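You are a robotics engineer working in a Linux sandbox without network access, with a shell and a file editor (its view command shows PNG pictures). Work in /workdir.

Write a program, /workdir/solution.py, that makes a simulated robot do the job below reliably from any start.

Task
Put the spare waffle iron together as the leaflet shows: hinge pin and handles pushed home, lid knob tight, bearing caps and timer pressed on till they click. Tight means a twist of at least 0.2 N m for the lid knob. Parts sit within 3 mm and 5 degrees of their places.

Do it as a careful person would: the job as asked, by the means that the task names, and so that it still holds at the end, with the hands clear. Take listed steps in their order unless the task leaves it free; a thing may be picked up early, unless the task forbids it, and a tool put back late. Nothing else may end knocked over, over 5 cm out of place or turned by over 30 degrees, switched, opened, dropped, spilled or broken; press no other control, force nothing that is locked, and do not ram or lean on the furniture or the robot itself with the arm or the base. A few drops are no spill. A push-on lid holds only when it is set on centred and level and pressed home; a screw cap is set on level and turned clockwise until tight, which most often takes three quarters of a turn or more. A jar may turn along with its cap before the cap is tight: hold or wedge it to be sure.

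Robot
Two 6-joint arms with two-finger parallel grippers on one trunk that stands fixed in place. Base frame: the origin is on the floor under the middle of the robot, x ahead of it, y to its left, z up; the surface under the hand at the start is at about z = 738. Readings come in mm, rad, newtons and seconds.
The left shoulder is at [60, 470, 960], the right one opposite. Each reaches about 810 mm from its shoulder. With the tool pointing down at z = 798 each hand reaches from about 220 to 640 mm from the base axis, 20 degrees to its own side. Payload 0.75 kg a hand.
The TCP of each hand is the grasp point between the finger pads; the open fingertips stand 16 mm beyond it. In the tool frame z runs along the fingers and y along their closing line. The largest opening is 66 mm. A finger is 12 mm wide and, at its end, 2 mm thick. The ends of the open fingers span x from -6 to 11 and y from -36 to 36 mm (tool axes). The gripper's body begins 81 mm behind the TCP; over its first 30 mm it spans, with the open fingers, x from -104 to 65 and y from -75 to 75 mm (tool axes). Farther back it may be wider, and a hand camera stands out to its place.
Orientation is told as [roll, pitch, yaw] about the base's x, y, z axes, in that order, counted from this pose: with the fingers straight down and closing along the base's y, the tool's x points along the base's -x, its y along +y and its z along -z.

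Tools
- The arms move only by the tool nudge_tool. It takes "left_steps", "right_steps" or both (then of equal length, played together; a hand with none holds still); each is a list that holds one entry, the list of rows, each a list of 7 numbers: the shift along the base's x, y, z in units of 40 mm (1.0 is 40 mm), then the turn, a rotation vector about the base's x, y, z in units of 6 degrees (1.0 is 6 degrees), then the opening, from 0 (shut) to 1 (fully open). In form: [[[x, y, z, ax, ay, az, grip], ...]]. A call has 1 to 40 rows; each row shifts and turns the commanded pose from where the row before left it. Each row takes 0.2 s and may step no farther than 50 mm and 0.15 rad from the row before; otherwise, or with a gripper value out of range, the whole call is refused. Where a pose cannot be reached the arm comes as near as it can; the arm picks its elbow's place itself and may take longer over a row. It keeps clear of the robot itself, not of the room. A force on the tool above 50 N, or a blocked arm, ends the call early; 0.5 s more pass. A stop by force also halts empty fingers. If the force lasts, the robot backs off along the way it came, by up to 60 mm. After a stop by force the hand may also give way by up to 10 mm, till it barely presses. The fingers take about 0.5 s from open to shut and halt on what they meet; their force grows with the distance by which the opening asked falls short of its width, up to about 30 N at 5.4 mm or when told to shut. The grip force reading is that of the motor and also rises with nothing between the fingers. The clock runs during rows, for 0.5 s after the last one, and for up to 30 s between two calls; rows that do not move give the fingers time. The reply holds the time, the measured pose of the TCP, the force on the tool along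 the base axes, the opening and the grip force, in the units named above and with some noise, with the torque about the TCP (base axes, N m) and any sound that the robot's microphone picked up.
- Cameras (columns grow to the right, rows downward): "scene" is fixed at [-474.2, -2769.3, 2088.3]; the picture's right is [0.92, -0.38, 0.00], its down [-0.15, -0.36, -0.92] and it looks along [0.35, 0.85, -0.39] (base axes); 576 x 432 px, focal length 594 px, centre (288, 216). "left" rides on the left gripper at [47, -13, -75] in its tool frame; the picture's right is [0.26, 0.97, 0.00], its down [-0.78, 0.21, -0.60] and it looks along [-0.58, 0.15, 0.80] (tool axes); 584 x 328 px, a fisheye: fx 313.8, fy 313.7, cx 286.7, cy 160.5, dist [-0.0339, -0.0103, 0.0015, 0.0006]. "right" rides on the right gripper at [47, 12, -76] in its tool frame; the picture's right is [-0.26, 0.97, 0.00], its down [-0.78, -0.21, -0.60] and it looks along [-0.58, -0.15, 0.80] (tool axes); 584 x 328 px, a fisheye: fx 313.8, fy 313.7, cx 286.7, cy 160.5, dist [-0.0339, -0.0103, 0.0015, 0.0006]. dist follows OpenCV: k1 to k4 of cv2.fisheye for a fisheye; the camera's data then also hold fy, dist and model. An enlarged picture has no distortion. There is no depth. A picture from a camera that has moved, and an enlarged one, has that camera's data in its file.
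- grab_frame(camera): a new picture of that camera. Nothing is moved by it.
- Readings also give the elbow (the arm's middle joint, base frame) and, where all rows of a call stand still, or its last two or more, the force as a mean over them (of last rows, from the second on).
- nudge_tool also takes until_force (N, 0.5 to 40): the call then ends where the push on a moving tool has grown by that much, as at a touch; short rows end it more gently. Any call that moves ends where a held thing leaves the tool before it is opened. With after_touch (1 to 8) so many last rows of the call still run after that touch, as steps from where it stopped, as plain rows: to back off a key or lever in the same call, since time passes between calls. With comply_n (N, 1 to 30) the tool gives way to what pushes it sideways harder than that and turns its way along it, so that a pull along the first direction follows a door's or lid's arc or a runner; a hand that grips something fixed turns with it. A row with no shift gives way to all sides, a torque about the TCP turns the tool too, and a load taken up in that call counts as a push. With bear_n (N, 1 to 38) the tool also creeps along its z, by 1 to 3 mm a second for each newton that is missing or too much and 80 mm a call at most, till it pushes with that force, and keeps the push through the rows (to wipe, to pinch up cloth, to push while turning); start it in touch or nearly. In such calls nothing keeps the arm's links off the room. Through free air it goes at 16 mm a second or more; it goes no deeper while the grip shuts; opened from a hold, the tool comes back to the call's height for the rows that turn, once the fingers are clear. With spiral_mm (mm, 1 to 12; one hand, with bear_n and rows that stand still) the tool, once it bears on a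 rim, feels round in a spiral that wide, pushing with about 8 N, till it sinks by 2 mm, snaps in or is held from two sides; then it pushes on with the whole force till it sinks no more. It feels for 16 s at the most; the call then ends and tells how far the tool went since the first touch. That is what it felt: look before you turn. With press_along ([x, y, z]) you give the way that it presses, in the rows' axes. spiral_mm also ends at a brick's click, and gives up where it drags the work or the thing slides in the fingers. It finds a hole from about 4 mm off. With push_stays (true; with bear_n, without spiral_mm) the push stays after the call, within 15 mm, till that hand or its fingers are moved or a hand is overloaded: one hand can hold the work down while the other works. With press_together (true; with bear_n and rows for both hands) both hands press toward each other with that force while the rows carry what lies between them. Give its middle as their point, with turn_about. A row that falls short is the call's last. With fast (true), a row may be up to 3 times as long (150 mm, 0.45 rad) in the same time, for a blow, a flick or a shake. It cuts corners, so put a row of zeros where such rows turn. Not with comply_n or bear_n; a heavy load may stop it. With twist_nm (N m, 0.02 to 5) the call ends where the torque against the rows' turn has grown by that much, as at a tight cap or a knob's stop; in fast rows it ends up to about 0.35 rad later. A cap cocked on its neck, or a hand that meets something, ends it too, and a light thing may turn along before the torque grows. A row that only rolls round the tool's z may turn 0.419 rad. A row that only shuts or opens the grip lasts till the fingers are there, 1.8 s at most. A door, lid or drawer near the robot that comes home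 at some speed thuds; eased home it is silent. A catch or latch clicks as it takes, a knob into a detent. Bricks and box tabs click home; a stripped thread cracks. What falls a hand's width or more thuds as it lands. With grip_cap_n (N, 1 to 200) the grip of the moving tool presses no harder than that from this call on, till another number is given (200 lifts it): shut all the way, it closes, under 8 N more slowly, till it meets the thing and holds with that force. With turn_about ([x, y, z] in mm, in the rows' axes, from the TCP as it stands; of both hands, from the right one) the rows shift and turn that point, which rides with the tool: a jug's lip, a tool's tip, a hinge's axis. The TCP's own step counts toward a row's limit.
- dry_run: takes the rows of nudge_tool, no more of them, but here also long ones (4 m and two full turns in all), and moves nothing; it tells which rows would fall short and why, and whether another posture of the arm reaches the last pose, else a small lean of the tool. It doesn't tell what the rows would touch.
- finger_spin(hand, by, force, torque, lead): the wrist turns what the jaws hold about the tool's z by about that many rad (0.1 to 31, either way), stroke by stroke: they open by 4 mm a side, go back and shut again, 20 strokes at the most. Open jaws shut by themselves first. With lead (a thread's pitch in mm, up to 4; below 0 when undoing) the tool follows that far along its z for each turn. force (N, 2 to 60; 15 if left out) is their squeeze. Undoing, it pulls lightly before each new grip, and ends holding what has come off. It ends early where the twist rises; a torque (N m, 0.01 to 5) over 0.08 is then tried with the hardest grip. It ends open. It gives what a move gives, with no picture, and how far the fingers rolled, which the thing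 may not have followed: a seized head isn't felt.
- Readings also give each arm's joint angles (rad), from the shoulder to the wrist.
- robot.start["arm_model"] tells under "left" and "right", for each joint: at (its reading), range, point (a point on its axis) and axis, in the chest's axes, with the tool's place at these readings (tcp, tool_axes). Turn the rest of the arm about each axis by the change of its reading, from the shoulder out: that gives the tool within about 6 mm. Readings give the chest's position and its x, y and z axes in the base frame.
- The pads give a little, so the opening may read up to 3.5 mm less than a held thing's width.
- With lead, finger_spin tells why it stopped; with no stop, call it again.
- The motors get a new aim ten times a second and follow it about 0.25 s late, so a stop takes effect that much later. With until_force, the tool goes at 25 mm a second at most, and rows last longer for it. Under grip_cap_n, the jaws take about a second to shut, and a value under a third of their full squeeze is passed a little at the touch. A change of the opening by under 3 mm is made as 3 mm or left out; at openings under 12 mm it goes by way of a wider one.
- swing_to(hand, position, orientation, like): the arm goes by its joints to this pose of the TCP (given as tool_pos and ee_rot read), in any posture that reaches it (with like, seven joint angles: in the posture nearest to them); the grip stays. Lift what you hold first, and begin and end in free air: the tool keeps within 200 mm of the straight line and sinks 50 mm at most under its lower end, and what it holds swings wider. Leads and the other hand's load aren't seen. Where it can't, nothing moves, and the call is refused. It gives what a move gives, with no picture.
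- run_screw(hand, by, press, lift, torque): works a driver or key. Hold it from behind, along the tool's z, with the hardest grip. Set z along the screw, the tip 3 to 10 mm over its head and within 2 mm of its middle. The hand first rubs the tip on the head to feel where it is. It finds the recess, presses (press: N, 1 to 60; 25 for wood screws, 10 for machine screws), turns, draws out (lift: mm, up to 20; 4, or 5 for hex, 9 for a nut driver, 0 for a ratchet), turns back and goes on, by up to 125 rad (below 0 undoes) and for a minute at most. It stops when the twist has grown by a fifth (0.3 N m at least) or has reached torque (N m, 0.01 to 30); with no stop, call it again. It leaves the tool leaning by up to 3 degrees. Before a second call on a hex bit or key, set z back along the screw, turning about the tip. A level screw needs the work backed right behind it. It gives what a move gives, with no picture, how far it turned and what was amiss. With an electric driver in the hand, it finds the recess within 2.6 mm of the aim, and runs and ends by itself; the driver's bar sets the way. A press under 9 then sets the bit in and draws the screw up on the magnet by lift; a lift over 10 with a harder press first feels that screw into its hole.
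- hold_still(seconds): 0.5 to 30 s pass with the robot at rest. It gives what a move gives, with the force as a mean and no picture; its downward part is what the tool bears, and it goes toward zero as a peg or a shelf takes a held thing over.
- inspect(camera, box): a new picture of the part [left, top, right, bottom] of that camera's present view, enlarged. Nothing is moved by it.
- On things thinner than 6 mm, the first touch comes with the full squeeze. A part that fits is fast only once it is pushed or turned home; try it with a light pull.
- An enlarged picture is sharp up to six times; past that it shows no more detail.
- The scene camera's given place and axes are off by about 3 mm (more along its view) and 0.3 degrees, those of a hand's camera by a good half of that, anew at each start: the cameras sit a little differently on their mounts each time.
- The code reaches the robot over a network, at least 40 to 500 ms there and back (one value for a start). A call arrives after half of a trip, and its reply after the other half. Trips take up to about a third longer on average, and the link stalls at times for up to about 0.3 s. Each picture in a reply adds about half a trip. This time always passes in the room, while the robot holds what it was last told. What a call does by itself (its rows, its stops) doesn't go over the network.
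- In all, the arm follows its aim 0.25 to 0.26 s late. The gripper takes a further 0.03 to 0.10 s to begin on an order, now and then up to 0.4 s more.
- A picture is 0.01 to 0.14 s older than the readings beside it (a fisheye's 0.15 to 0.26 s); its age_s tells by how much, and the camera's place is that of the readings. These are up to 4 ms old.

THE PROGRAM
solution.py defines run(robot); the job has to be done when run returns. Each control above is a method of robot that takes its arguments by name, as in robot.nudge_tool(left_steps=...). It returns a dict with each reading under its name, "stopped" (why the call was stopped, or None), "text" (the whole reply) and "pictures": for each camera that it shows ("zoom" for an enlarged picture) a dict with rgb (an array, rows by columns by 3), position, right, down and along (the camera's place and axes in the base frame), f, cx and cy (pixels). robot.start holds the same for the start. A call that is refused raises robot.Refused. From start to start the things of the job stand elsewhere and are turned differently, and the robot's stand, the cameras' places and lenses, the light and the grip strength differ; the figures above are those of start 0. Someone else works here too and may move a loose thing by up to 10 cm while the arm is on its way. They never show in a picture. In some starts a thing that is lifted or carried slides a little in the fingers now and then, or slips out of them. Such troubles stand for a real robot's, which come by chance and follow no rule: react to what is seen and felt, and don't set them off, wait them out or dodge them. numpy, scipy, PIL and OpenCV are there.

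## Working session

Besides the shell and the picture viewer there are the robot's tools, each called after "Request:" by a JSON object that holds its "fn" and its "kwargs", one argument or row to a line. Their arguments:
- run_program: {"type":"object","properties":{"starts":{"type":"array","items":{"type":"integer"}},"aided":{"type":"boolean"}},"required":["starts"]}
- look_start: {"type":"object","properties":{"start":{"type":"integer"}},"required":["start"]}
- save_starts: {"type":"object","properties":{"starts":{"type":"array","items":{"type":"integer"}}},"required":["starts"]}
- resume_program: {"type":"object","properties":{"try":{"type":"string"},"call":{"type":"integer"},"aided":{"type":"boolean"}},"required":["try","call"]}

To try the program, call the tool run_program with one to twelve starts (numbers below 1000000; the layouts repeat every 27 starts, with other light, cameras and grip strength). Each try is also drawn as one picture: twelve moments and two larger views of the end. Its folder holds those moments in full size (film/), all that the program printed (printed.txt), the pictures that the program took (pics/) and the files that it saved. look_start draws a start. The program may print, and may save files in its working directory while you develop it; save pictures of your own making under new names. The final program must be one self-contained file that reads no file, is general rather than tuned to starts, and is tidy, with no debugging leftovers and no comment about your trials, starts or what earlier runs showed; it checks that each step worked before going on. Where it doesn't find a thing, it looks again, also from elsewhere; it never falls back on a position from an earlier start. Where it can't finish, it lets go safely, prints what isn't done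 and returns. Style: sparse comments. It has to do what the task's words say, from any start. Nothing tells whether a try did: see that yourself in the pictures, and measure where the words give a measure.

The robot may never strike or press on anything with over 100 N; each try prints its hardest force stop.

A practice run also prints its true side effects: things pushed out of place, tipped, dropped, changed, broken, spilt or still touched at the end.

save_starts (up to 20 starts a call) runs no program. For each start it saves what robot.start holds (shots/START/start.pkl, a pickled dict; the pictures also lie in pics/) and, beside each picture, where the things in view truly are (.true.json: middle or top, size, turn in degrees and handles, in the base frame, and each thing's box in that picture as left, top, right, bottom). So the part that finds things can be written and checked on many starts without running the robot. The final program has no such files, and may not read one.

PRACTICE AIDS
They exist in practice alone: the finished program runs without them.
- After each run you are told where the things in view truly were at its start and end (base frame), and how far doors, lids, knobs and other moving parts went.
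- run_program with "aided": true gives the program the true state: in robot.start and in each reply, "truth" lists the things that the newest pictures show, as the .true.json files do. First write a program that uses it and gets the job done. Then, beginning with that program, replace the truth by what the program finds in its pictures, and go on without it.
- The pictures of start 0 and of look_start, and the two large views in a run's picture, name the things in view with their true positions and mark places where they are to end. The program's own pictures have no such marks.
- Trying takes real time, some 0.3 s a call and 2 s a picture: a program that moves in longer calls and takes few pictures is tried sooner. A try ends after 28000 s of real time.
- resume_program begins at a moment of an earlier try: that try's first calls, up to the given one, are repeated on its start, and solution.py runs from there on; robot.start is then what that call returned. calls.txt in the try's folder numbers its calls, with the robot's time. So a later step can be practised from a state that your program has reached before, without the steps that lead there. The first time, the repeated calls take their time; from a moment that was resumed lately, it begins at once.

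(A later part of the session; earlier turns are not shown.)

```bash
cd /workdir; ls; wc -l src/*.py; ls runs | tail -30; df -h . | tail -1
```

```text
__pycache__
alltruth.txt
bundle.py
calib.py
crop.py
dims1.pkl
errm.py
errm2.py
exp1.py
exp10.py
exp11.py
exp12.py
exp2.py
exp3.py
exp4.py
exp5.py
exp6.py
exp7.py
exp8.py
exp9.py
fing.py
kin.py
lg.sh
m2.py
meas.py
mk.sh
mont.py
pics
plot.py
pmodels.py
replay.py
res.py
runs
shots
showlog.py
solution.py
src
start0
sub.py
tmp
topview.py
vv.py
   214 src/a_core.py
   182 src/b_shape.py
   113 src/c_edge.py
   166 src/d_parts.py
    29 src/dev_kin.py
   116 src/dev_log.py
    82 src/dev_min.py
   162 src/e_belief.py
   195 src/f_arm.py
   140 src/g_find.py
   256 src/h_world.py
   266 src/i_hands.py
   196 src/j_table.py
   282 src/k_job.py
  2399 total
003_start0
004_start0
005_start1
006_start7
007_start1
007_start11
007_start3
007_start4
007_start8
008_start12
008_start3
008_start7
009_start12
010_start3
010_start7
011_start12
012_start16
012_start2
013_start16
014_start24
015_start24
016_start24
017_start24
018_start24
019_start24
020_start24
021_start24
tmp
/dev/vda        252G  1.9G   80G   3% /
```

```bash
cd /workdir; cat src/a_core.py src/b_shape.py
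```

```text
import cv2
import numpy as np
from scipy.spatial import ConvexHull, cKDTree
from scipy.spatial.transform import Rotation

DEG = np.pi / 180
EX, EY, EZ = np.eye(3)
SIDE = {"left": 1.0, "right": -1.0}
DOWN = np.diag([-1.0, 1.0, -1.0])
UPPER, UPPER_LEAN, FORE, HAND = 305.94, 0.1974, 300.0, 199.8
Q_LOW = np.array([-3.054, -1.815, 0.035, -3.054, -1.832, -3.054])
Q_HIGH = np.array([3.054, 1.221, 3.106, 3.054, 2.199, 3.054])


def vec(*a):
    return np.array(a, float)


def unit(v):
    v = np.asarray(v, float)
    return v / max(np.linalg.norm(v), 1e-12)


def wrap(a, period=2 * np.pi):
    return (a + period / 2) % period - period / 2


def rot(v):
    return cv2.Rodrigues(np.asarray(v, float).reshape(3, 1))[0]


def rotvec(R):
    return Rotation.from_matrix(R).as_rotvec()


def rx(a):
    c, s = np.cos(a), np.sin(a)
    return np.array([[1, 0, 0], [0, c, -s], [0, s, c]])


def ry(a):
    c, s = np.cos(a), np.sin(a)
    return np.array([[c, 0, s], [0, 1, 0], [-s, 0, c]])


def rz(a):
    c, s = np.cos(a), np.sin(a)
    return np.array([[c, -s, 0], [s, c, 0], [0, 0, 1]])


def pose(p=(0, 0, 0), R=None):
    T = np.eye(4)
    T[:3, 3] = p
    if R is not None:
        T[:3, :3] = R
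    return T


def flat(x, y, z, yaw=0.0):
    return pose((x, y, z), rz(yaw))


def inv(T):
    return pose(-T[:3, :3].T @ T[:3, 3], T[:3, :3].T)


def apply(T, P):
    return np.asarray(P, float) @ T[:3, :3].T + T[:3, 3]


def shifted(T, d):
    return pose(T[:3, 3] + d, T[:3, :3])


def yaw_of(T):
    return np.arctan2(T[1, 0] - T[0, 1], T[0, 0] + T[1, 1])


def gap(A, B):
    return np.linalg.norm(A[:3, 3] - B[:3, 3]), np.linalg.norm(rotvec(A[:3, :3] @ B[:3, :3].T))


def blend(A, B, t):
    turn = rotvec(B[:3, :3] @ A[:3, :3].T)
    return pose(A[:3, 3] + t * (B[:3, 3] - A[:3, 3]), rot(t * turn) @ A[:3, :3])


def skew(w):
    return np.array([[0, -w[2], w[1]], [w[2], 0, -w[0]], [-w[1], w[0], 0]])


def screw(x):
    """The pose that a twist (shift, turn) leads to."""
    K = skew(x[3:])
    return pose((np.eye(3) + K / 2 + K @ K / 6) @ x[:3], rot(x[3:]))


def unscrew(T):
    w = rotvec(T[:3, :3])
    K = skew(w)
    return np.r_[np.linalg.solve(np.eye(3) + K / 2 + K @ K / 6, T[:3, 3]), w]


def adjoint(T):
    R = T[:3, :3]
    return np.block([[R, skew(T[:3, 3]) @ R], [np.zeros((3, 3)), R]])


def spread(x, y, z, roll, pitch, yaw):
    """A covariance from deviations in mm and degrees."""
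    return np.diag(vec(x, y, z, roll * DEG, pitch * DEG, yaw * DEG) ** 2)


def shoulder(hand):
    return vec(60, 470 * SIDE[hand], 960)


def arm_points(hand, q):
    """Elbow, wrist and tool pose for six joint angles."""
    s = SIDE[hand]
    base = rz(-s * q[0])
    elbow = shoulder(hand) + base @ ry(q[1] + UPPER_LEAN)[:, 2] * UPPER
    R = base @ ry(q[1] + q[2])
    wrist = elbow + R[:, 2] * FORE
    R = R @ rz(-s * q[3]) @ ry(q[4]) @ rz(-s * q[5])
    return elbow, wrist, pose(wrist + R[:, 2] * HAND, R)


def forward(hand, q):
    return arm_points(hand, q)[2]


def arm_axes(hand, q):
    """Each joint's axis and a point on it, and the tool pose."""
    s = SIDE[hand]
    elbow, wrist, T = arm_points(hand, q)
    across = rz(-s * q[0])[:, 1]
    fore = (wrist - elbow) / FORE
    axes = np.array([-s * EZ, across, across, -s * fore, rot(-s * q[3] * fore) @ across, -s * T[:3, 2]])
    return axes, np.array([shoulder(hand), shoulder(hand), elbow, wrist, wrist, wrist]), T


def torques(hand, q, force, at=(0, 0, 0)):
    """Joint torques (N m) from a force on a point of the tool."""
    axes, points, T = arm_axes(hand, q)
    return np.cross(axes, apply(T, at) - points) @ force / 1000


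def weight_torques(hand, q):
    axes, points, T = arm_axes(hand, q)
    centres = np.array([(points[1] + points[2]) / 2, (points[2] + points[3]) / 2, apply(T, (0, 0, -120))])
    lever = np.cross(axes[:, None], centres[None] - points[:, None])[..., 2]
    return -(lever * (np.arange(6)[:, None] <= [1, 2, 5])) @ vec(8, 8, 9) / 1000


def joints_for(hand, T, margin=0.0):
    """Joint angles with the elbow up and the wrist bent down, or None."""
    s = SIDE[hand]
    w = T[:3, 3] - HAND * T[:3, 2] - shoulder(hand)
    d = np.linalg.norm(w)
    if not 120 < d < UPPER + FORE - 0.5:
        return None
    yaw = np.arctan2(w[1], w[0])
    aim = np.arctan2(np.hypot(w[0], w[1]), w[2])
    upper = aim - np.arccos((UPPER ** 2 + d * d - FORE ** 2) / (2 * UPPER * d))
    fore = aim + np.arccos((FORE ** 2 + d * d - UPPER ** 2) / (2 * FORE * d))
    M = (rz(yaw) @ ry(fore)).T @ T[:3, :3]
    q = vec(-s * yaw, upper - UPPER_LEAN, fore - upper + UPPER_LEAN, -s * np.arctan2(M[1, 2], M[0, 2]),
            np.arccos(np.clip(M[2, 2], -1, 1)), -s * np.arctan2(M[2, 1], -M[2, 0]))
    if np.any(q < Q_LOW + margin) or np.any(q > Q_HIGH - margin):
        return None
    return q


class Camera:
    def __init__(self, pic):
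        self.rgb = pic.get("rgb")
        R = np.array([pic["right"], pic["down"], pic["along"]], float).T
        u, _, v = np.linalg.svd(R)
        self.T = pose(pic["position"], u @ v)
        self.f = vec(pic["f"], pic.get("fy", pic["f"]))
        self.c = vec(pic["cx"], pic["cy"])
        self.dist = np.array(pic["dist"], float) if pic.get("model") == "fisheye" else None

    def _bend(self, th):
        t = th * th
        k = self.dist
        return th * (1 + t * (k[0] + t * (k[1] + t * (k[2] + t * k[3]))))

    def pixels(self, P):
        """Pixels of points given in the camera's own axes."""
        if self.dist is None:
            return P[..., :2] / np.maximum(P[..., 2:], 1e-3) * self.f + self.c
        r = np.maximum(np.hypot(P[..., 0], P[..., 1]), 1e-9)
        scale = self._bend(np.minimum(np.arctan2(r, P[..., 2]), 1.5)) / r
        return P[..., :2] * scale[..., None] * self.f + self.c

    def project(self, P):
        return self.pixels(apply(inv(self.T), P))

    def rays(self, uv):
        m = (np.asarray(uv, float) - self.c) / self.f
        if self.dist is not None:
            r = np.maximum(np.linalg.norm(m, axis=-1), 1e-9)
            th = r.copy()
            for _ in range(6):
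                th = th + (r - self._bend(th))
            m = m * (np.tan(np.minimum(th, 1.5)) / r)[..., None]
        d = np.concatenate([m, np.ones(m.shape[:-1] + (1,))], -1) @ self.T[:3, :3].T
        return d / np.linalg.norm(d, axis=-1, keepdims=True)

    def on_level(self, uv, z):
        d = self.rays(uv)
        return self.T[:3, 3] + d * ((z - self.T[2, 3]) / d[..., 2])[..., None]


# ---------------------------------------------------------------- shapes

CREASE, SOFT, INNER = 0, 1, 2
AXES = {"z": np.eye(3), "x": np.array([EY, EZ, EX]).T, "y": np.array([EZ, EX, EY]).T}


class Convex:
    """Half spaces n.p <= d, cut by a cylinder (centre, axis, radius) if one is given."""

    def __init__(self, n, d, tube=None):
        self.n, self.d, self.tube = np.array(n, float), np.array(d, float), tube

    def span(self, P, V, grow):
        den = V @ self.n.T
        den[np.abs(den) < 1e-9] = 1e-9
        t = (self.d + grow - P @ self.n.T) / den
        near = np.where(den < 0, t, -1e9).max(1)
        far = np.where(den > 0, t, 1e9).min(1)
        if self.tube:
            centre, axis, radius = self.tube
            p = P - centre
            p = p - np.outer(p @ axis, axis)
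            v = V - np.outer(V @ axis, axis)
            a, b = (v * v).sum(1) + 1e-12, (p * v).sum(1)
            disc = b * b - a * ((p * p).sum(1) - (radius + grow) ** 2)
            root = np.sqrt(np.maximum(disc, 0))
            near = np.where(disc > 0, np.maximum(near, (-b - root) / a), 1e9)
            far = np.minimum(far, (-b + root) / a)
        return near, far


def cuboid(x, y, z):
    return Convex(np.vstack([-np.eye(3), np.eye(3)]), [-x[0], -y[0], -z[0], x[1], y[1], z[1]])


def drum(radius, ends, centre=(0, 0), axis="z"):
    M = AXES[axis]
    return Convex([-M[:, 2], M[:, 2]], [-ends[0], ends[1]], (M @ vec(*centre, 0), M[:, 2], radius))


def hull(points):
    planes = np.unique(ConvexHull(points).equations.round(4), axis=0)
    return Convex(planes[:, :3], -planes[:, 3])


def pm(a, middle=0.0):
    return middle - a, middle + a


class Shape:
    """Sampled edges of a part, and the solids that hide them."""

    def __init__(self, step):
        self.step, self.rows, self.solids = step, [], []

    def add(self, P, D, A, B, kind, r, weight):
        n = len(P)
        self.rows.append(np.hstack([np.broadcast_to(np.asarray(v, float), (n, 3)) for v in (P, D, A, B)]
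                                   + [np.tile([kind, r, weight], (n, 1))]))

    def count(self, length):
        return max(2, int(length / self.step))

    def line(self, p, q, a, b, kind=CREASE, r=0.0, weight=1.0):
        p, q, a, b = vec(*p), vec(*q), unit(a), unit(b)
        n = self.count(np.linalg.norm(q - p))
        P = p + np.outer((np.arange(n) + 1) / (n + 1), q - p) - r * (a + b) / (1 + a @ b)
        self.add(P, unit(q - p), a, b, kind, r, weight)

    def ring(self, radius, level, a, b, kind=CREASE, r=0.0, centre=(0, 0), axis="z", keep=None, weight=1.0):
        """A circular edge; a and b are the (radial, axial) normals of its two faces."""
        a, b, M = unit(a), unit(b), AXES[axis]
        n = max(20, self.count(2 * np.pi * radius))
        t = np.arange(n) * 2 * np.pi / n
        out = np.stack([np.cos(t), np.sin(t), 0 * t], 1)
        inset = r * (a + b) / (1 + a @ b)
        P = (out * (radius - inset[0]) + vec(*centre, level - inset[1])) @ M.T
        D, A, B = np.cross(EZ, out) @ M.T, (out * a[0] + EZ * a[1]) @ M.T, (out * b[0] + EZ * b[1]) @ M.T
        k = np.ones(n, bool) if keep is None else keep(out @ M.T)
        self.add(P[k], D[k], A[k], B[k], kind, r, weight)

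    def rod(self, radius, ends, centre=(0, 0), axis="z", solid=True):
        M = AXES[axis]
        n = self.count(ends[1] - ends[0])
        P = np.array([M @ vec(*centre, h) for h in np.linspace(*ends, n + 2)[1:-1]])
        sides = [M[:, 0], M[:, 1], -M[:, 0], -M[:, 1]]
        for i in range(4):
            self.add(P, M[:, 2], sides[i], sides[i - 1], SOFT, radius, 1.0)
        if solid:
            self.solid(drum(radius, ends, centre, axis))

    def prism(self, outline, ends, axis="z", r=0.0, caps=(CREASE, CREASE), sides=True, skip=(), weight=1.0):
        """Edges of an extruded outline; anticlockwise for a body, clockwise for a hole."""
        M, outline = AXES[axis], np.array(outline, float)
        along = np.roll(outline, -1, 0) - outline
        normals = [M @ unit((d[1], -d[0], 0)) for d in along]
        for i, p in enumerate(outline):
            if i not in skip:
                for level, sign, kind in zip(ends, (-1, 1), caps):
                    if kind is not None:
                        face = M[:, 2] * (-sign if kind == INNER else sign)
                        self.line(M @ vec(*p, level), M @ vec(*(p + along[i]), level), normals[i], face, kind,
                                  r if kind != INNER else 0, weight)
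            if sides and i not in skip and (i - 1) % len(outline) not in skip:
                convex = along[i - 1][0] * along[i][1] - along[i - 1][1] * along[i][0] > 0
                self.line(M @ vec(*p, ends[0]), M @ vec(*p, ends[1]), normals[i - 1], normals[i],
                          CREASE if convex else INNER, r if convex else 0, weight)

    def box(self, x, y, z, solid=True, **how):
        self.prism(rectangle(x, y), z, **how)
        if solid:
            self.solid(cuboid(x, y, z), r=how.get("r", 0.0))

    def patch(self, x, y, z, weight=1.0):
        corners = rectangle(x, y)
        for i in range(4):
            self.line((*corners[i - 1], z), (*corners[i], z), EZ, EZ, INNER, weight=weight)

    def solid(self, body, hole=None, r=0.0):
        self.solids.append((body, hole, 0.25 + 0.45 * r))

    def done(self):
        E = np.vstack(self.rows)
        self.P, self.D, self.A, self.B = E[:, 0:3], E[:, 3:6], E[:, 6:9], E[:, 9:12]
        self.kind, self.r, self.weight = E[:, 12:].T
        self.middle = (self.P.min(0) + self.P.max(0)) / 2
        self.size = np.linalg.norm(self.P - self.middle, axis=1).max()
        return self

    def skin(self, step):
        """Points all over the surface."""
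        found = [self.P]
        for M in AXES.values():
            low, high = (self.P @ M).min(0) - 3, (self.P @ M).max(0) + 3
            u, v = np.meshgrid(np.arange(low[0], high[0], step), np.arange(low[1], high[1], step))
            P = np.stack([u.ravel(), v.ravel(), np.zeros(u.size)], 1) @ M.T
            V = np.tile(M[:, 2], (len(P), 1))
            for body, hole, _ in self.solids:
                near, far = body.span(P, V, 0)
                first, last = (far, far) if hole is None else hole.span(P, V, 0)
                first, last = np.where(first < last, [first, last], far)
                for a, b in ((near, np.minimum(first, far)), (np.maximum(last, near), far)):
                    found += [(P + t[:, None] * V)[a < b - 0.01] for t in (a, b)]
        return thinned(np.vstack(found), step)

    def facing(self, eye):
        """Places of the edge samples as seen from eye, which of them face it, and which are outline."""
        v = eye - self.P
        v /= np.linalg.norm(v, axis=1, keepdims=True)
        a, b = (self.A * v).sum(1), (self.B * v).sum(1)
        outline = (a > 0) != (b > 0)
        n = np.where(outline[:, None], self.A * np.abs(b)[:, None] + self.B * np.abs(a)[:, None], self.A + self.B)
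        X = self.P + n * (self.r / np.maximum(np.linalg.norm(n, axis=1), 1e-9))[:, None]
        seen = np.where(self.kind == CREASE, (a > 0) | (b > 0),
                        np.where(self.kind == SOFT, outline, (a > 0.05) & (b > 0.05)))
        return X, seen, outline

    def hides(self, X, eye, grow=None):
        V = eye - X
        length = np.linalg.norm(V, axis=1)
        V = V / length[:, None]
        hidden = np.zeros(len(X), bool)
        for body, hole, slack in self.solids:
            g = -slack if grow is None else grow
            near, far = body.span(X, V, g)
            near, far = np.maximum(near, 0), np.minimum(far, length)
            hit = near < far
            if hole is not None and hit.any():
                first, last = hole.span(X, V, -g)
                hit &= (near < first) | (far > last)
            hidden |= hit
        return hidden


def thinned(P, step):
    return P[np.unique(np.round(P / step), axis=0, return_index=True)[1]]


def rectangle(x, y):
    return [(x[0], y[0]), (x[1], y[0]), (x[1], y[1]), (x[0], y[1])]
```

```bash
cd /workdir; cat src/c_edge.py src/d_parts.py
```

```text
# ---------------------------------------------------------------- edges in pictures

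BINS = 8


class View:
    """A picture made ready for the search for edges."""

    def __init__(self, pic):
        self.cam = Camera(pic)
        self.rgb = self.cam.rgb
        self.size = vec(*self.rgb.shape[1::-1])
        self.img = cv2.GaussianBlur(((self.rgb.astype(np.float32) + 6) / 256) ** 0.8 * 256, (0, 0), 0.8)
        self.free = np.ones(self.rgb.shape[:2], bool)
        grey = self.img.mean(2)
        grain = np.abs(cv2.Laplacian(grey, -1))[self.rgb.max(2) < 250]
        self.floor = max(0.5, 0.9 * float(np.median(grain))) if grain.size else 0.5
        self.maps = {}

    def inside(self, uv):
        ok = ((uv > 2) & (uv < self.size - 3)).all(-1)
        at = np.where(ok[..., None], uv + 0.5, 0).astype(int)
        return ok & self.free[at[..., 1], at[..., 0]]

    def edge_maps(self, spread):
        """For each direction, how near a sharp edge of that direction lies, less the clutter there."""
        if not self.maps:
            soft = cv2.GaussianBlur(self.img, (0, 0), 0.7)
            gx, gy = cv2.Sobel(soft, -1, 1, 0) / 8, cv2.Sobel(soft, -1, 0, 1) / 8
            xx, yy, xy = (gx * gx).sum(2), (gy * gy).sum(2), (gx * gy).sum(2)
            angle = 0.5 * np.arctan2(2 * xy, xx - yy)
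            g = np.sqrt(xx + yy)
            v, u = np.indices(g.shape, np.float32)
            du, dv = np.cos(angle), np.sin(angle)
            beside = {k: cv2.remap(g, u + k * du, v + k * dv, cv2.INTER_LINEAR) for k in (-4, -1, 1, 4)}
            sharp = g - 0.5 * (beside[-4] + beside[4])
            ridge = (g >= beside[-1]) & (g > beside[1]) & (sharp > self.floor) & (sharp > 0.3 * g) & self.free
            self.ridges = [ridge & (np.abs(wrap(angle - k * np.pi / BINS, np.pi)) < 0.3) for k in range(BINS)]
        if spread not in self.maps:
            near = []
            for ridge in self.ridges:
                ridge = ridge.astype(np.float32)
                lines = (ridge > 0) & (cv2.boxFilter(ridge, -1, (7, 7), normalize=False) > 3.5)
                d = cv2.distanceTransform((~lines).astype(np.uint8), cv2.DIST_L2, 3)
                near.append(np.exp(-0.5 * (np.minimum(d, 99) / spread) ** 2))
            near = np.array(near)
            self.maps[spread] = (near - 0.6 * np.roll(near, BINS // 2, 0)) * self.free
        return self.maps[spread]

    def profiles(self, uv, normal, reach):
        """Offsets and strengths of the sharp edges across each sample."""
        k = np.arange(-reach - 5, reach + 6, dtype=np.float32)
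        along = np.stack([normal[:, 1], -normal[:, 0]], 1)
        line = uv[:, None] + k[None, :, None] * normal[:, None]
        cut = 0
        for d in (-2.2, -0.75, 0.75, 2.2):
            m = (line + d * along[:, None]).astype(np.float32)
            cut = cut + cv2.remap(self.img, m[..., 0], m[..., 1], cv2.INTER_LINEAR,
                                  borderMode=cv2.BORDER_REPLICATE) / 4
        g = np.linalg.norm(cut[:, 2:] - cut[:, :-2], axis=2) / 2
        low, mid, high = g[:, 3:-5], g[:, 4:-4], g[:, 5:-3]
        sharp = mid - 0.5 * (np.minimum(g[:, :-8], g[:, 1:-7]) + np.minimum(g[:, 8:], g[:, 7:-1]))
        peak = (mid >= high) & (mid > low) & (sharp > self.floor) & (sharp > 0.3 * mid) & self.inside(line[:, 5:-5])
        offset = k[5:-5] + 0.5 * (low - high) / np.minimum(low - 2 * mid + high, -1e-6)
        return offset, np.where(peak, np.minimum(sharp / (6 * self.floor), 1.0), 0.0)


class Trace:
    """The edge samples of one shape that a view shows; C is the shape's pose in the camera."""

    def __init__(self, view, shape, C, others=(), most=400):
        self.view = view
        eye = inv(C)[:3, 3]
        X, seen, outline = shape.facing(eye)
        P = apply(C, X)
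        seen &= (P[:, 2] > 15) & view.inside(view.cam.pixels(P))
        index = np.flatnonzero(seen)
        index = index[~shape.hides(X[index], eye)]
        for other, O in others:
            back = inv(O)
            index = index[~other.hides(apply(back, P[index]), back[:3, 3], 0.3)]
        if len(index) > most:
            index = index[np.linspace(0, len(index) - 1, most).astype(int)]
        uv = view.cam.pixels(P[index])
        t = view.cam.pixels(apply(C, X[index] + 0.1 * shape.D[index])) - uv
        length = np.linalg.norm(t, axis=1) + 1e-9
        self.index, self.X, self.uv, self.outline = index, X[index], uv, outline[index]
        self.normal = np.stack([-t[:, 1], t[:, 0]], 1) / length[:, None]
        self.weight = shape.weight[index] * np.minimum(length * 10 * shape.step / 4, 1.0)
        self.bin = np.round(np.arctan2(self.normal[:, 1], self.normal[:, 0]) / np.pi * BINS).astype(int) % BINS

    def search(self, reach):
        self.offset, self.strength = self.view.profiles(self.uv, self.normal, reach)

    def moved(self, C):
        return ((self.view.cam.pixels(apply(C, self.X)) - self.uv) * self.normal).sum(1)

    def slopes(self, C):
        """Change of each sample's offset with a shift and a turn of the shape in its own axes."""
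        P = apply(C, self.X)
        uv = self.view.cam.pixels(P)
        g = np.stack([((self.view.cam.pixels(P + 0.01 * e) - uv) * self.normal).sum(1) for e in np.eye(3)], 1)
        g = 100 * g @ C[:3, :3]
        return np.hstack([g, np.cross(self.X, g)])

    def pull(self, C, blur):
        """Distance of each sample to the edge that it most likely belongs to, and the trust in that."""
        d = self.offset - self.moved(C)[:, None]
        w = self.strength * np.exp(-0.5 * (d / blur) ** 2)
        total = w.sum(1)
        return (w * d).sum(1) / (total + 1e-9), total / (total + 0.12)


# ---------------------------------------------------------------- the parts, in mm from the middle of their foot

BOTH = (-1, 1)


def frame_shape(s):
    s.box(pm(170), pm(105), (2, 17), r=3)
    s.prism(rectangle(pm(105.5), pm(95.5)), (17, 20), caps=(INNER, CREASE), sides=False)
    s.prism(rectangle(pm(101.5), pm(91.5))[::-1], (17, 20), caps=(INNER, CREASE), sides=False)
    s.solid(cuboid(pm(105.5), pm(95.5), (17, 20)), cuboid(pm(101.5), pm(91.5), (0, 50)))
    for x in (-150, 150):
        s.box(pm(15, x), pm(28), (17, 104), r=0.8, caps=(INNER, CREASE), solid=False)
        s.solid(cuboid(pm(15, x), pm(28), (17, 104)), cuboid(pm(8.2, x), pm(12.2), (90, 120)), r=1)
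        s.prism(rectangle(pm(7, x), pm(11))[::-1], (90, 102.8), caps=(None, CREASE), sides=False)
        s.prism(rectangle(pm(8.2, x), pm(12.2))[::-1], (90, 104), caps=(None, CREASE), sides=False)
    s.patch(pm(22, 140), pm(20, -71.7), 17.3)
    s.ring(4, 19, (1, 0), (0, 1), centre=(-140, -72))


def pan_shape(s):
    for k in BOTH:
        for a, b, out in (((k * 100, -80), (k * 100, 80), k * EX), ((-90, k * 90), (90, k * 90), k * EY)):
            c, d = a - 2 * out[:2], b - 2 * out[:2]
            s.line((*a, 16.3), (*b, 16.3), out, EZ)
            s.line((*c, 16.3), (*d, 16.3), -out, EZ)
            s.line((*a, 0), (*b, 0), out, -EZ, r=3)
            s.line((*c, 2), (*d, 2), -out, EZ, INNER)
        s.box(pm(22), pm(1.5, k * 88.5), (17, 32))
    s.solid(cuboid(pm(100), pm(90), (0, 16.3)), cuboid(pm(98), pm(88), (2, 50)), r=2)


def block_shape(s):
    half = [(19, 12), (19, 38.5), (17.5, 40), (12.9, 40), (11.4, 38.5), (11.4, 28)]
    s.prism(half + [(-y, z) for y, z in half[::-1]], pm(12), "x")
    s.box(pm(6.5), pm(10.5), (0, 12), caps=(CREASE, None))
    s.solid(cuboid(pm(12), pm(19), (12, 28)))
    for k in BOTH:
        s.solid(hull([(x, k * y, z) for x in pm(12) for y, z in half]))


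def knuckle(s, y, z, keep):
    s.rod(9, y, (z, -116), "y")
    for end, k in zip(y, BOTH):
        s.ring(9, end, (1, 0), (0, k), centre=(z, -116), axis="y", keep=keep)
        s.ring(4.6, end, (-1, 0), (0, k), centre=(z, -116), axis="y")


def housing_shape(s):
    for radius, k in ((95, 1), (89.5, -1)):
        s.ring(radius, 26, (k, 0), (0, 1), keep=lambda P: np.abs(P[:, 0]) > 0.19)
    s.ring(95, 0, (1, 0), (0, -1), r=2)
    s.ring(88, 4, (-1, 0), (0, 1), INNER)
    s.rod(95, (3, 26), solid=False)
    s.solid(drum(95, (0, 26)), drum(89.5, (4, 99)), r=2)
    s.box((-168, -94), pm(11), (15.4, 26), skip=(1,))
    s.box((94, 180), pm(11), (15.4, 26), skip=(3,))
    s.box((180, 250), pm(7.3), (16, 26), skip=(3,))
    for k in BOTH:
        for j in BOTH:
            s.line((j * 15.7, k * 88.5, 26), (j * 15.7, k * 93.5, 26), (-j, 0, 0), EZ)
        knuckle(s, pm(5, k * 21), 40, lambda P: P[:, 2] > -0.6)
        s.box((-120, -93), pm(5, k * 21), (14, 24), skip=(1,))


def cap_shape(s):
    s.box(pm(15.5), pm(24.5), (30, 36), r=1.5)
    for k in BOTH:
        s.box(pm(15.5), pm(6, k * 18.5), (0, 30), caps=(CREASE, None), solid=False, skip=(1 - k,))
        s.solid(cuboid(pm(15.5), pm(6, k * 18.5), (0, 30)), cuboid(pm(12.5), pm(19.5), (-5, 50)))
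        for j in BOTH:
            s.line((j * 15.5, k * 12.5, 1), (j * 15.5, k * 12.5, 30), (j, 0, 0), (0, -k, 0))
            s.line((j * 12.5, k * 12.5, 1), (j * 12.5, k * 12.5, 30), (-j, 0, 0), (0, -k, 0))


def handle_shape(s):
    s.prism(rectangle(pm(12), (0, 20)), (-37, 31), "x")
    s.solid(cuboid((-37, 31), pm(12), (0, 20)), cuboid((-50, 20), pm(8), pm(6.1, 10)))
    s.box((31, 37), pm(12), (0, 20), r=1.5)
    s.prism(rectangle(pm(8), pm(6.1, 10))[::-1], (-35.4, 20), "x", caps=(CREASE, None), sides=False)


def eared_shape(s):
    s.ring(87, 25, (1, 0), (0, 1), keep=lambda P: np.abs(P[:, 0]) > 0.16)
    s.ring(81.1, 25, (-1, 0), (0, 1))
    s.ring(87, 0, (1, 0), (0, -1), r=1)
    s.rod(87, (2, 25), solid=False)
    s.solid(drum(87, (0, 25)), drum(81.1, (10, 99)), r=1)
    for k in BOTH:
        s.box(pm(14), pm(14, k * 101), (13.2, 25), skip=(1 - k,))
    for i in range(-3, 4):
        for j in range(-3, 4):
            if i * i + j * j <= 9:
                s.box(pm(6.15, i * 23), pm(6.15, j * 23), (10, 18), caps=(None, CREASE), sides=False)


def bossed_shape(s):
    s.ring(87, 14, (1, 0), (0, 1), r=1)
    s.ring(87, 5.3, (1, 0), (0, -1), r=1)
    s.rod(87, (6.3, 13), solid=False)
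    s.solid(drum(87, (5.3, 14)), r=1.5)
    for radius, foot, top in ((11, 14, 36.7), (3.8, 36.7, 57)):
        s.rod(radius, (foot, top))
        s.ring(radius, top, (1, 0), (0, 1), r=0.6)
        s.ring(radius, foot, (1, 0), (0, 1), INNER)


def lid_shape(s):
    s.ring(95, 0, (1, 0), (0, -1))
    s.rod(95, (0, 24.7))
    s.ring(95, 24.7, (1, 0), (1, 1))
    s.ring(84, 34.4, (1, 1), (0.1, 1))
    s.solid(drum(84, (0, 34.4)))
    s.ring(4.5, 35, (-1, 0), (0, 1))
    s.box((40.5, 75), pm(11.3), (35, 46), caps=(None, CREASE))
    s.box((96, 250), pm(7.1), (17, 27), skip=(3,))
    knuckle(s, pm(15), 14, lambda P: P[:, 0] < 0.5)
    s.box((-108, -94), pm(15), (12, 22), skip=(1,))


def pin_shape(s):
    s.box(pm(10), (-45, -15), (0, 20), r=2)
    s.rod(3.8, (-15, 45), (10, 0), "y")
    s.ring(3.8, 45, (1, 0), (0, 1), centre=(10, 0), axis="y", r=0.5)


def knob_shape(s):
    s.rod(15, (6.2, 18.6))
    s.ring(15, 18.6, (1, 0), (1, 1))
    s.ring(13.3, 21, (1, 1), (0, 1))
    s.ring(15, 6.2, (1, 0), (1, -1))
    s.solid(drum(13.3, (6, 21)))


def timer_shape(s):
    s.box(pm(24), pm(18), (10, 19.5), r=2)
    s.box(pm(24), pm(18), (0, 10), caps=(CREASE, None))
    s.patch(pm(19), (-1.4, 14.4), 19.7)
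    s.ring(4.5, 20.5, (1, 0), (0, 1), centre=(0, -9.4))


class Kind:
    """turns: how many ways round it looks the same (0: any); centre: of its weight; weight: about, in N."""

    def __init__(self, name, draw, step, turns, centre, weight):
        self.name, self.turns, self.centre, self.weight = name, turns, vec(*centre), weight
        self.shape = Shape(step)
        draw(self.shape)
        self.shape.done()
        self.skin = self.shape.skin(3.0)
        self.coarse = thinned(self.skin, 9.0)


FRAME = Kind("frame", frame_shape, 2.5, 1, (0, 0, 20), 12)
PAN = Kind("drip pan", pan_shape, 3, 2, (0, 0, 4), 2.0)
BLOCK = Kind("bearing block", block_shape, 1.5, 2, (0, 0, 21), 0.2)
HOUSING = Kind("housing", housing_shape, 2.5, 1, (8, 0, 12), 5.5)
CAP = Kind("bearing cap", cap_shape, 1.5, 2, (0, 0, 22), 0.2)
HANDLE = Kind("handle", handle_shape, 1.5, 1, (2, 0, 10), 0.2)
EARED = Kind("eared grid", eared_shape, 3, 2, (0, 0, 10), 2.0)
BOSSED = Kind("bossed grid", bossed_shape, 2.5, 0, (0, 0, 10), 2.0)
LID = Kind("lid", lid_shape, 2.5, 1, (12, 0, 22), 5.5)
PIN = Kind("hinge pin", pin_shape, 1.5, 1, (0, -18, 10), 0.3)
KNOB = Kind("lid knob", knob_shape, 1.5, 0, (0, 0, 12), 0.1)
TIMER = Kind("timer", timer_shape, 1.5, 1, (0, 0, 12), 0.2)
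```

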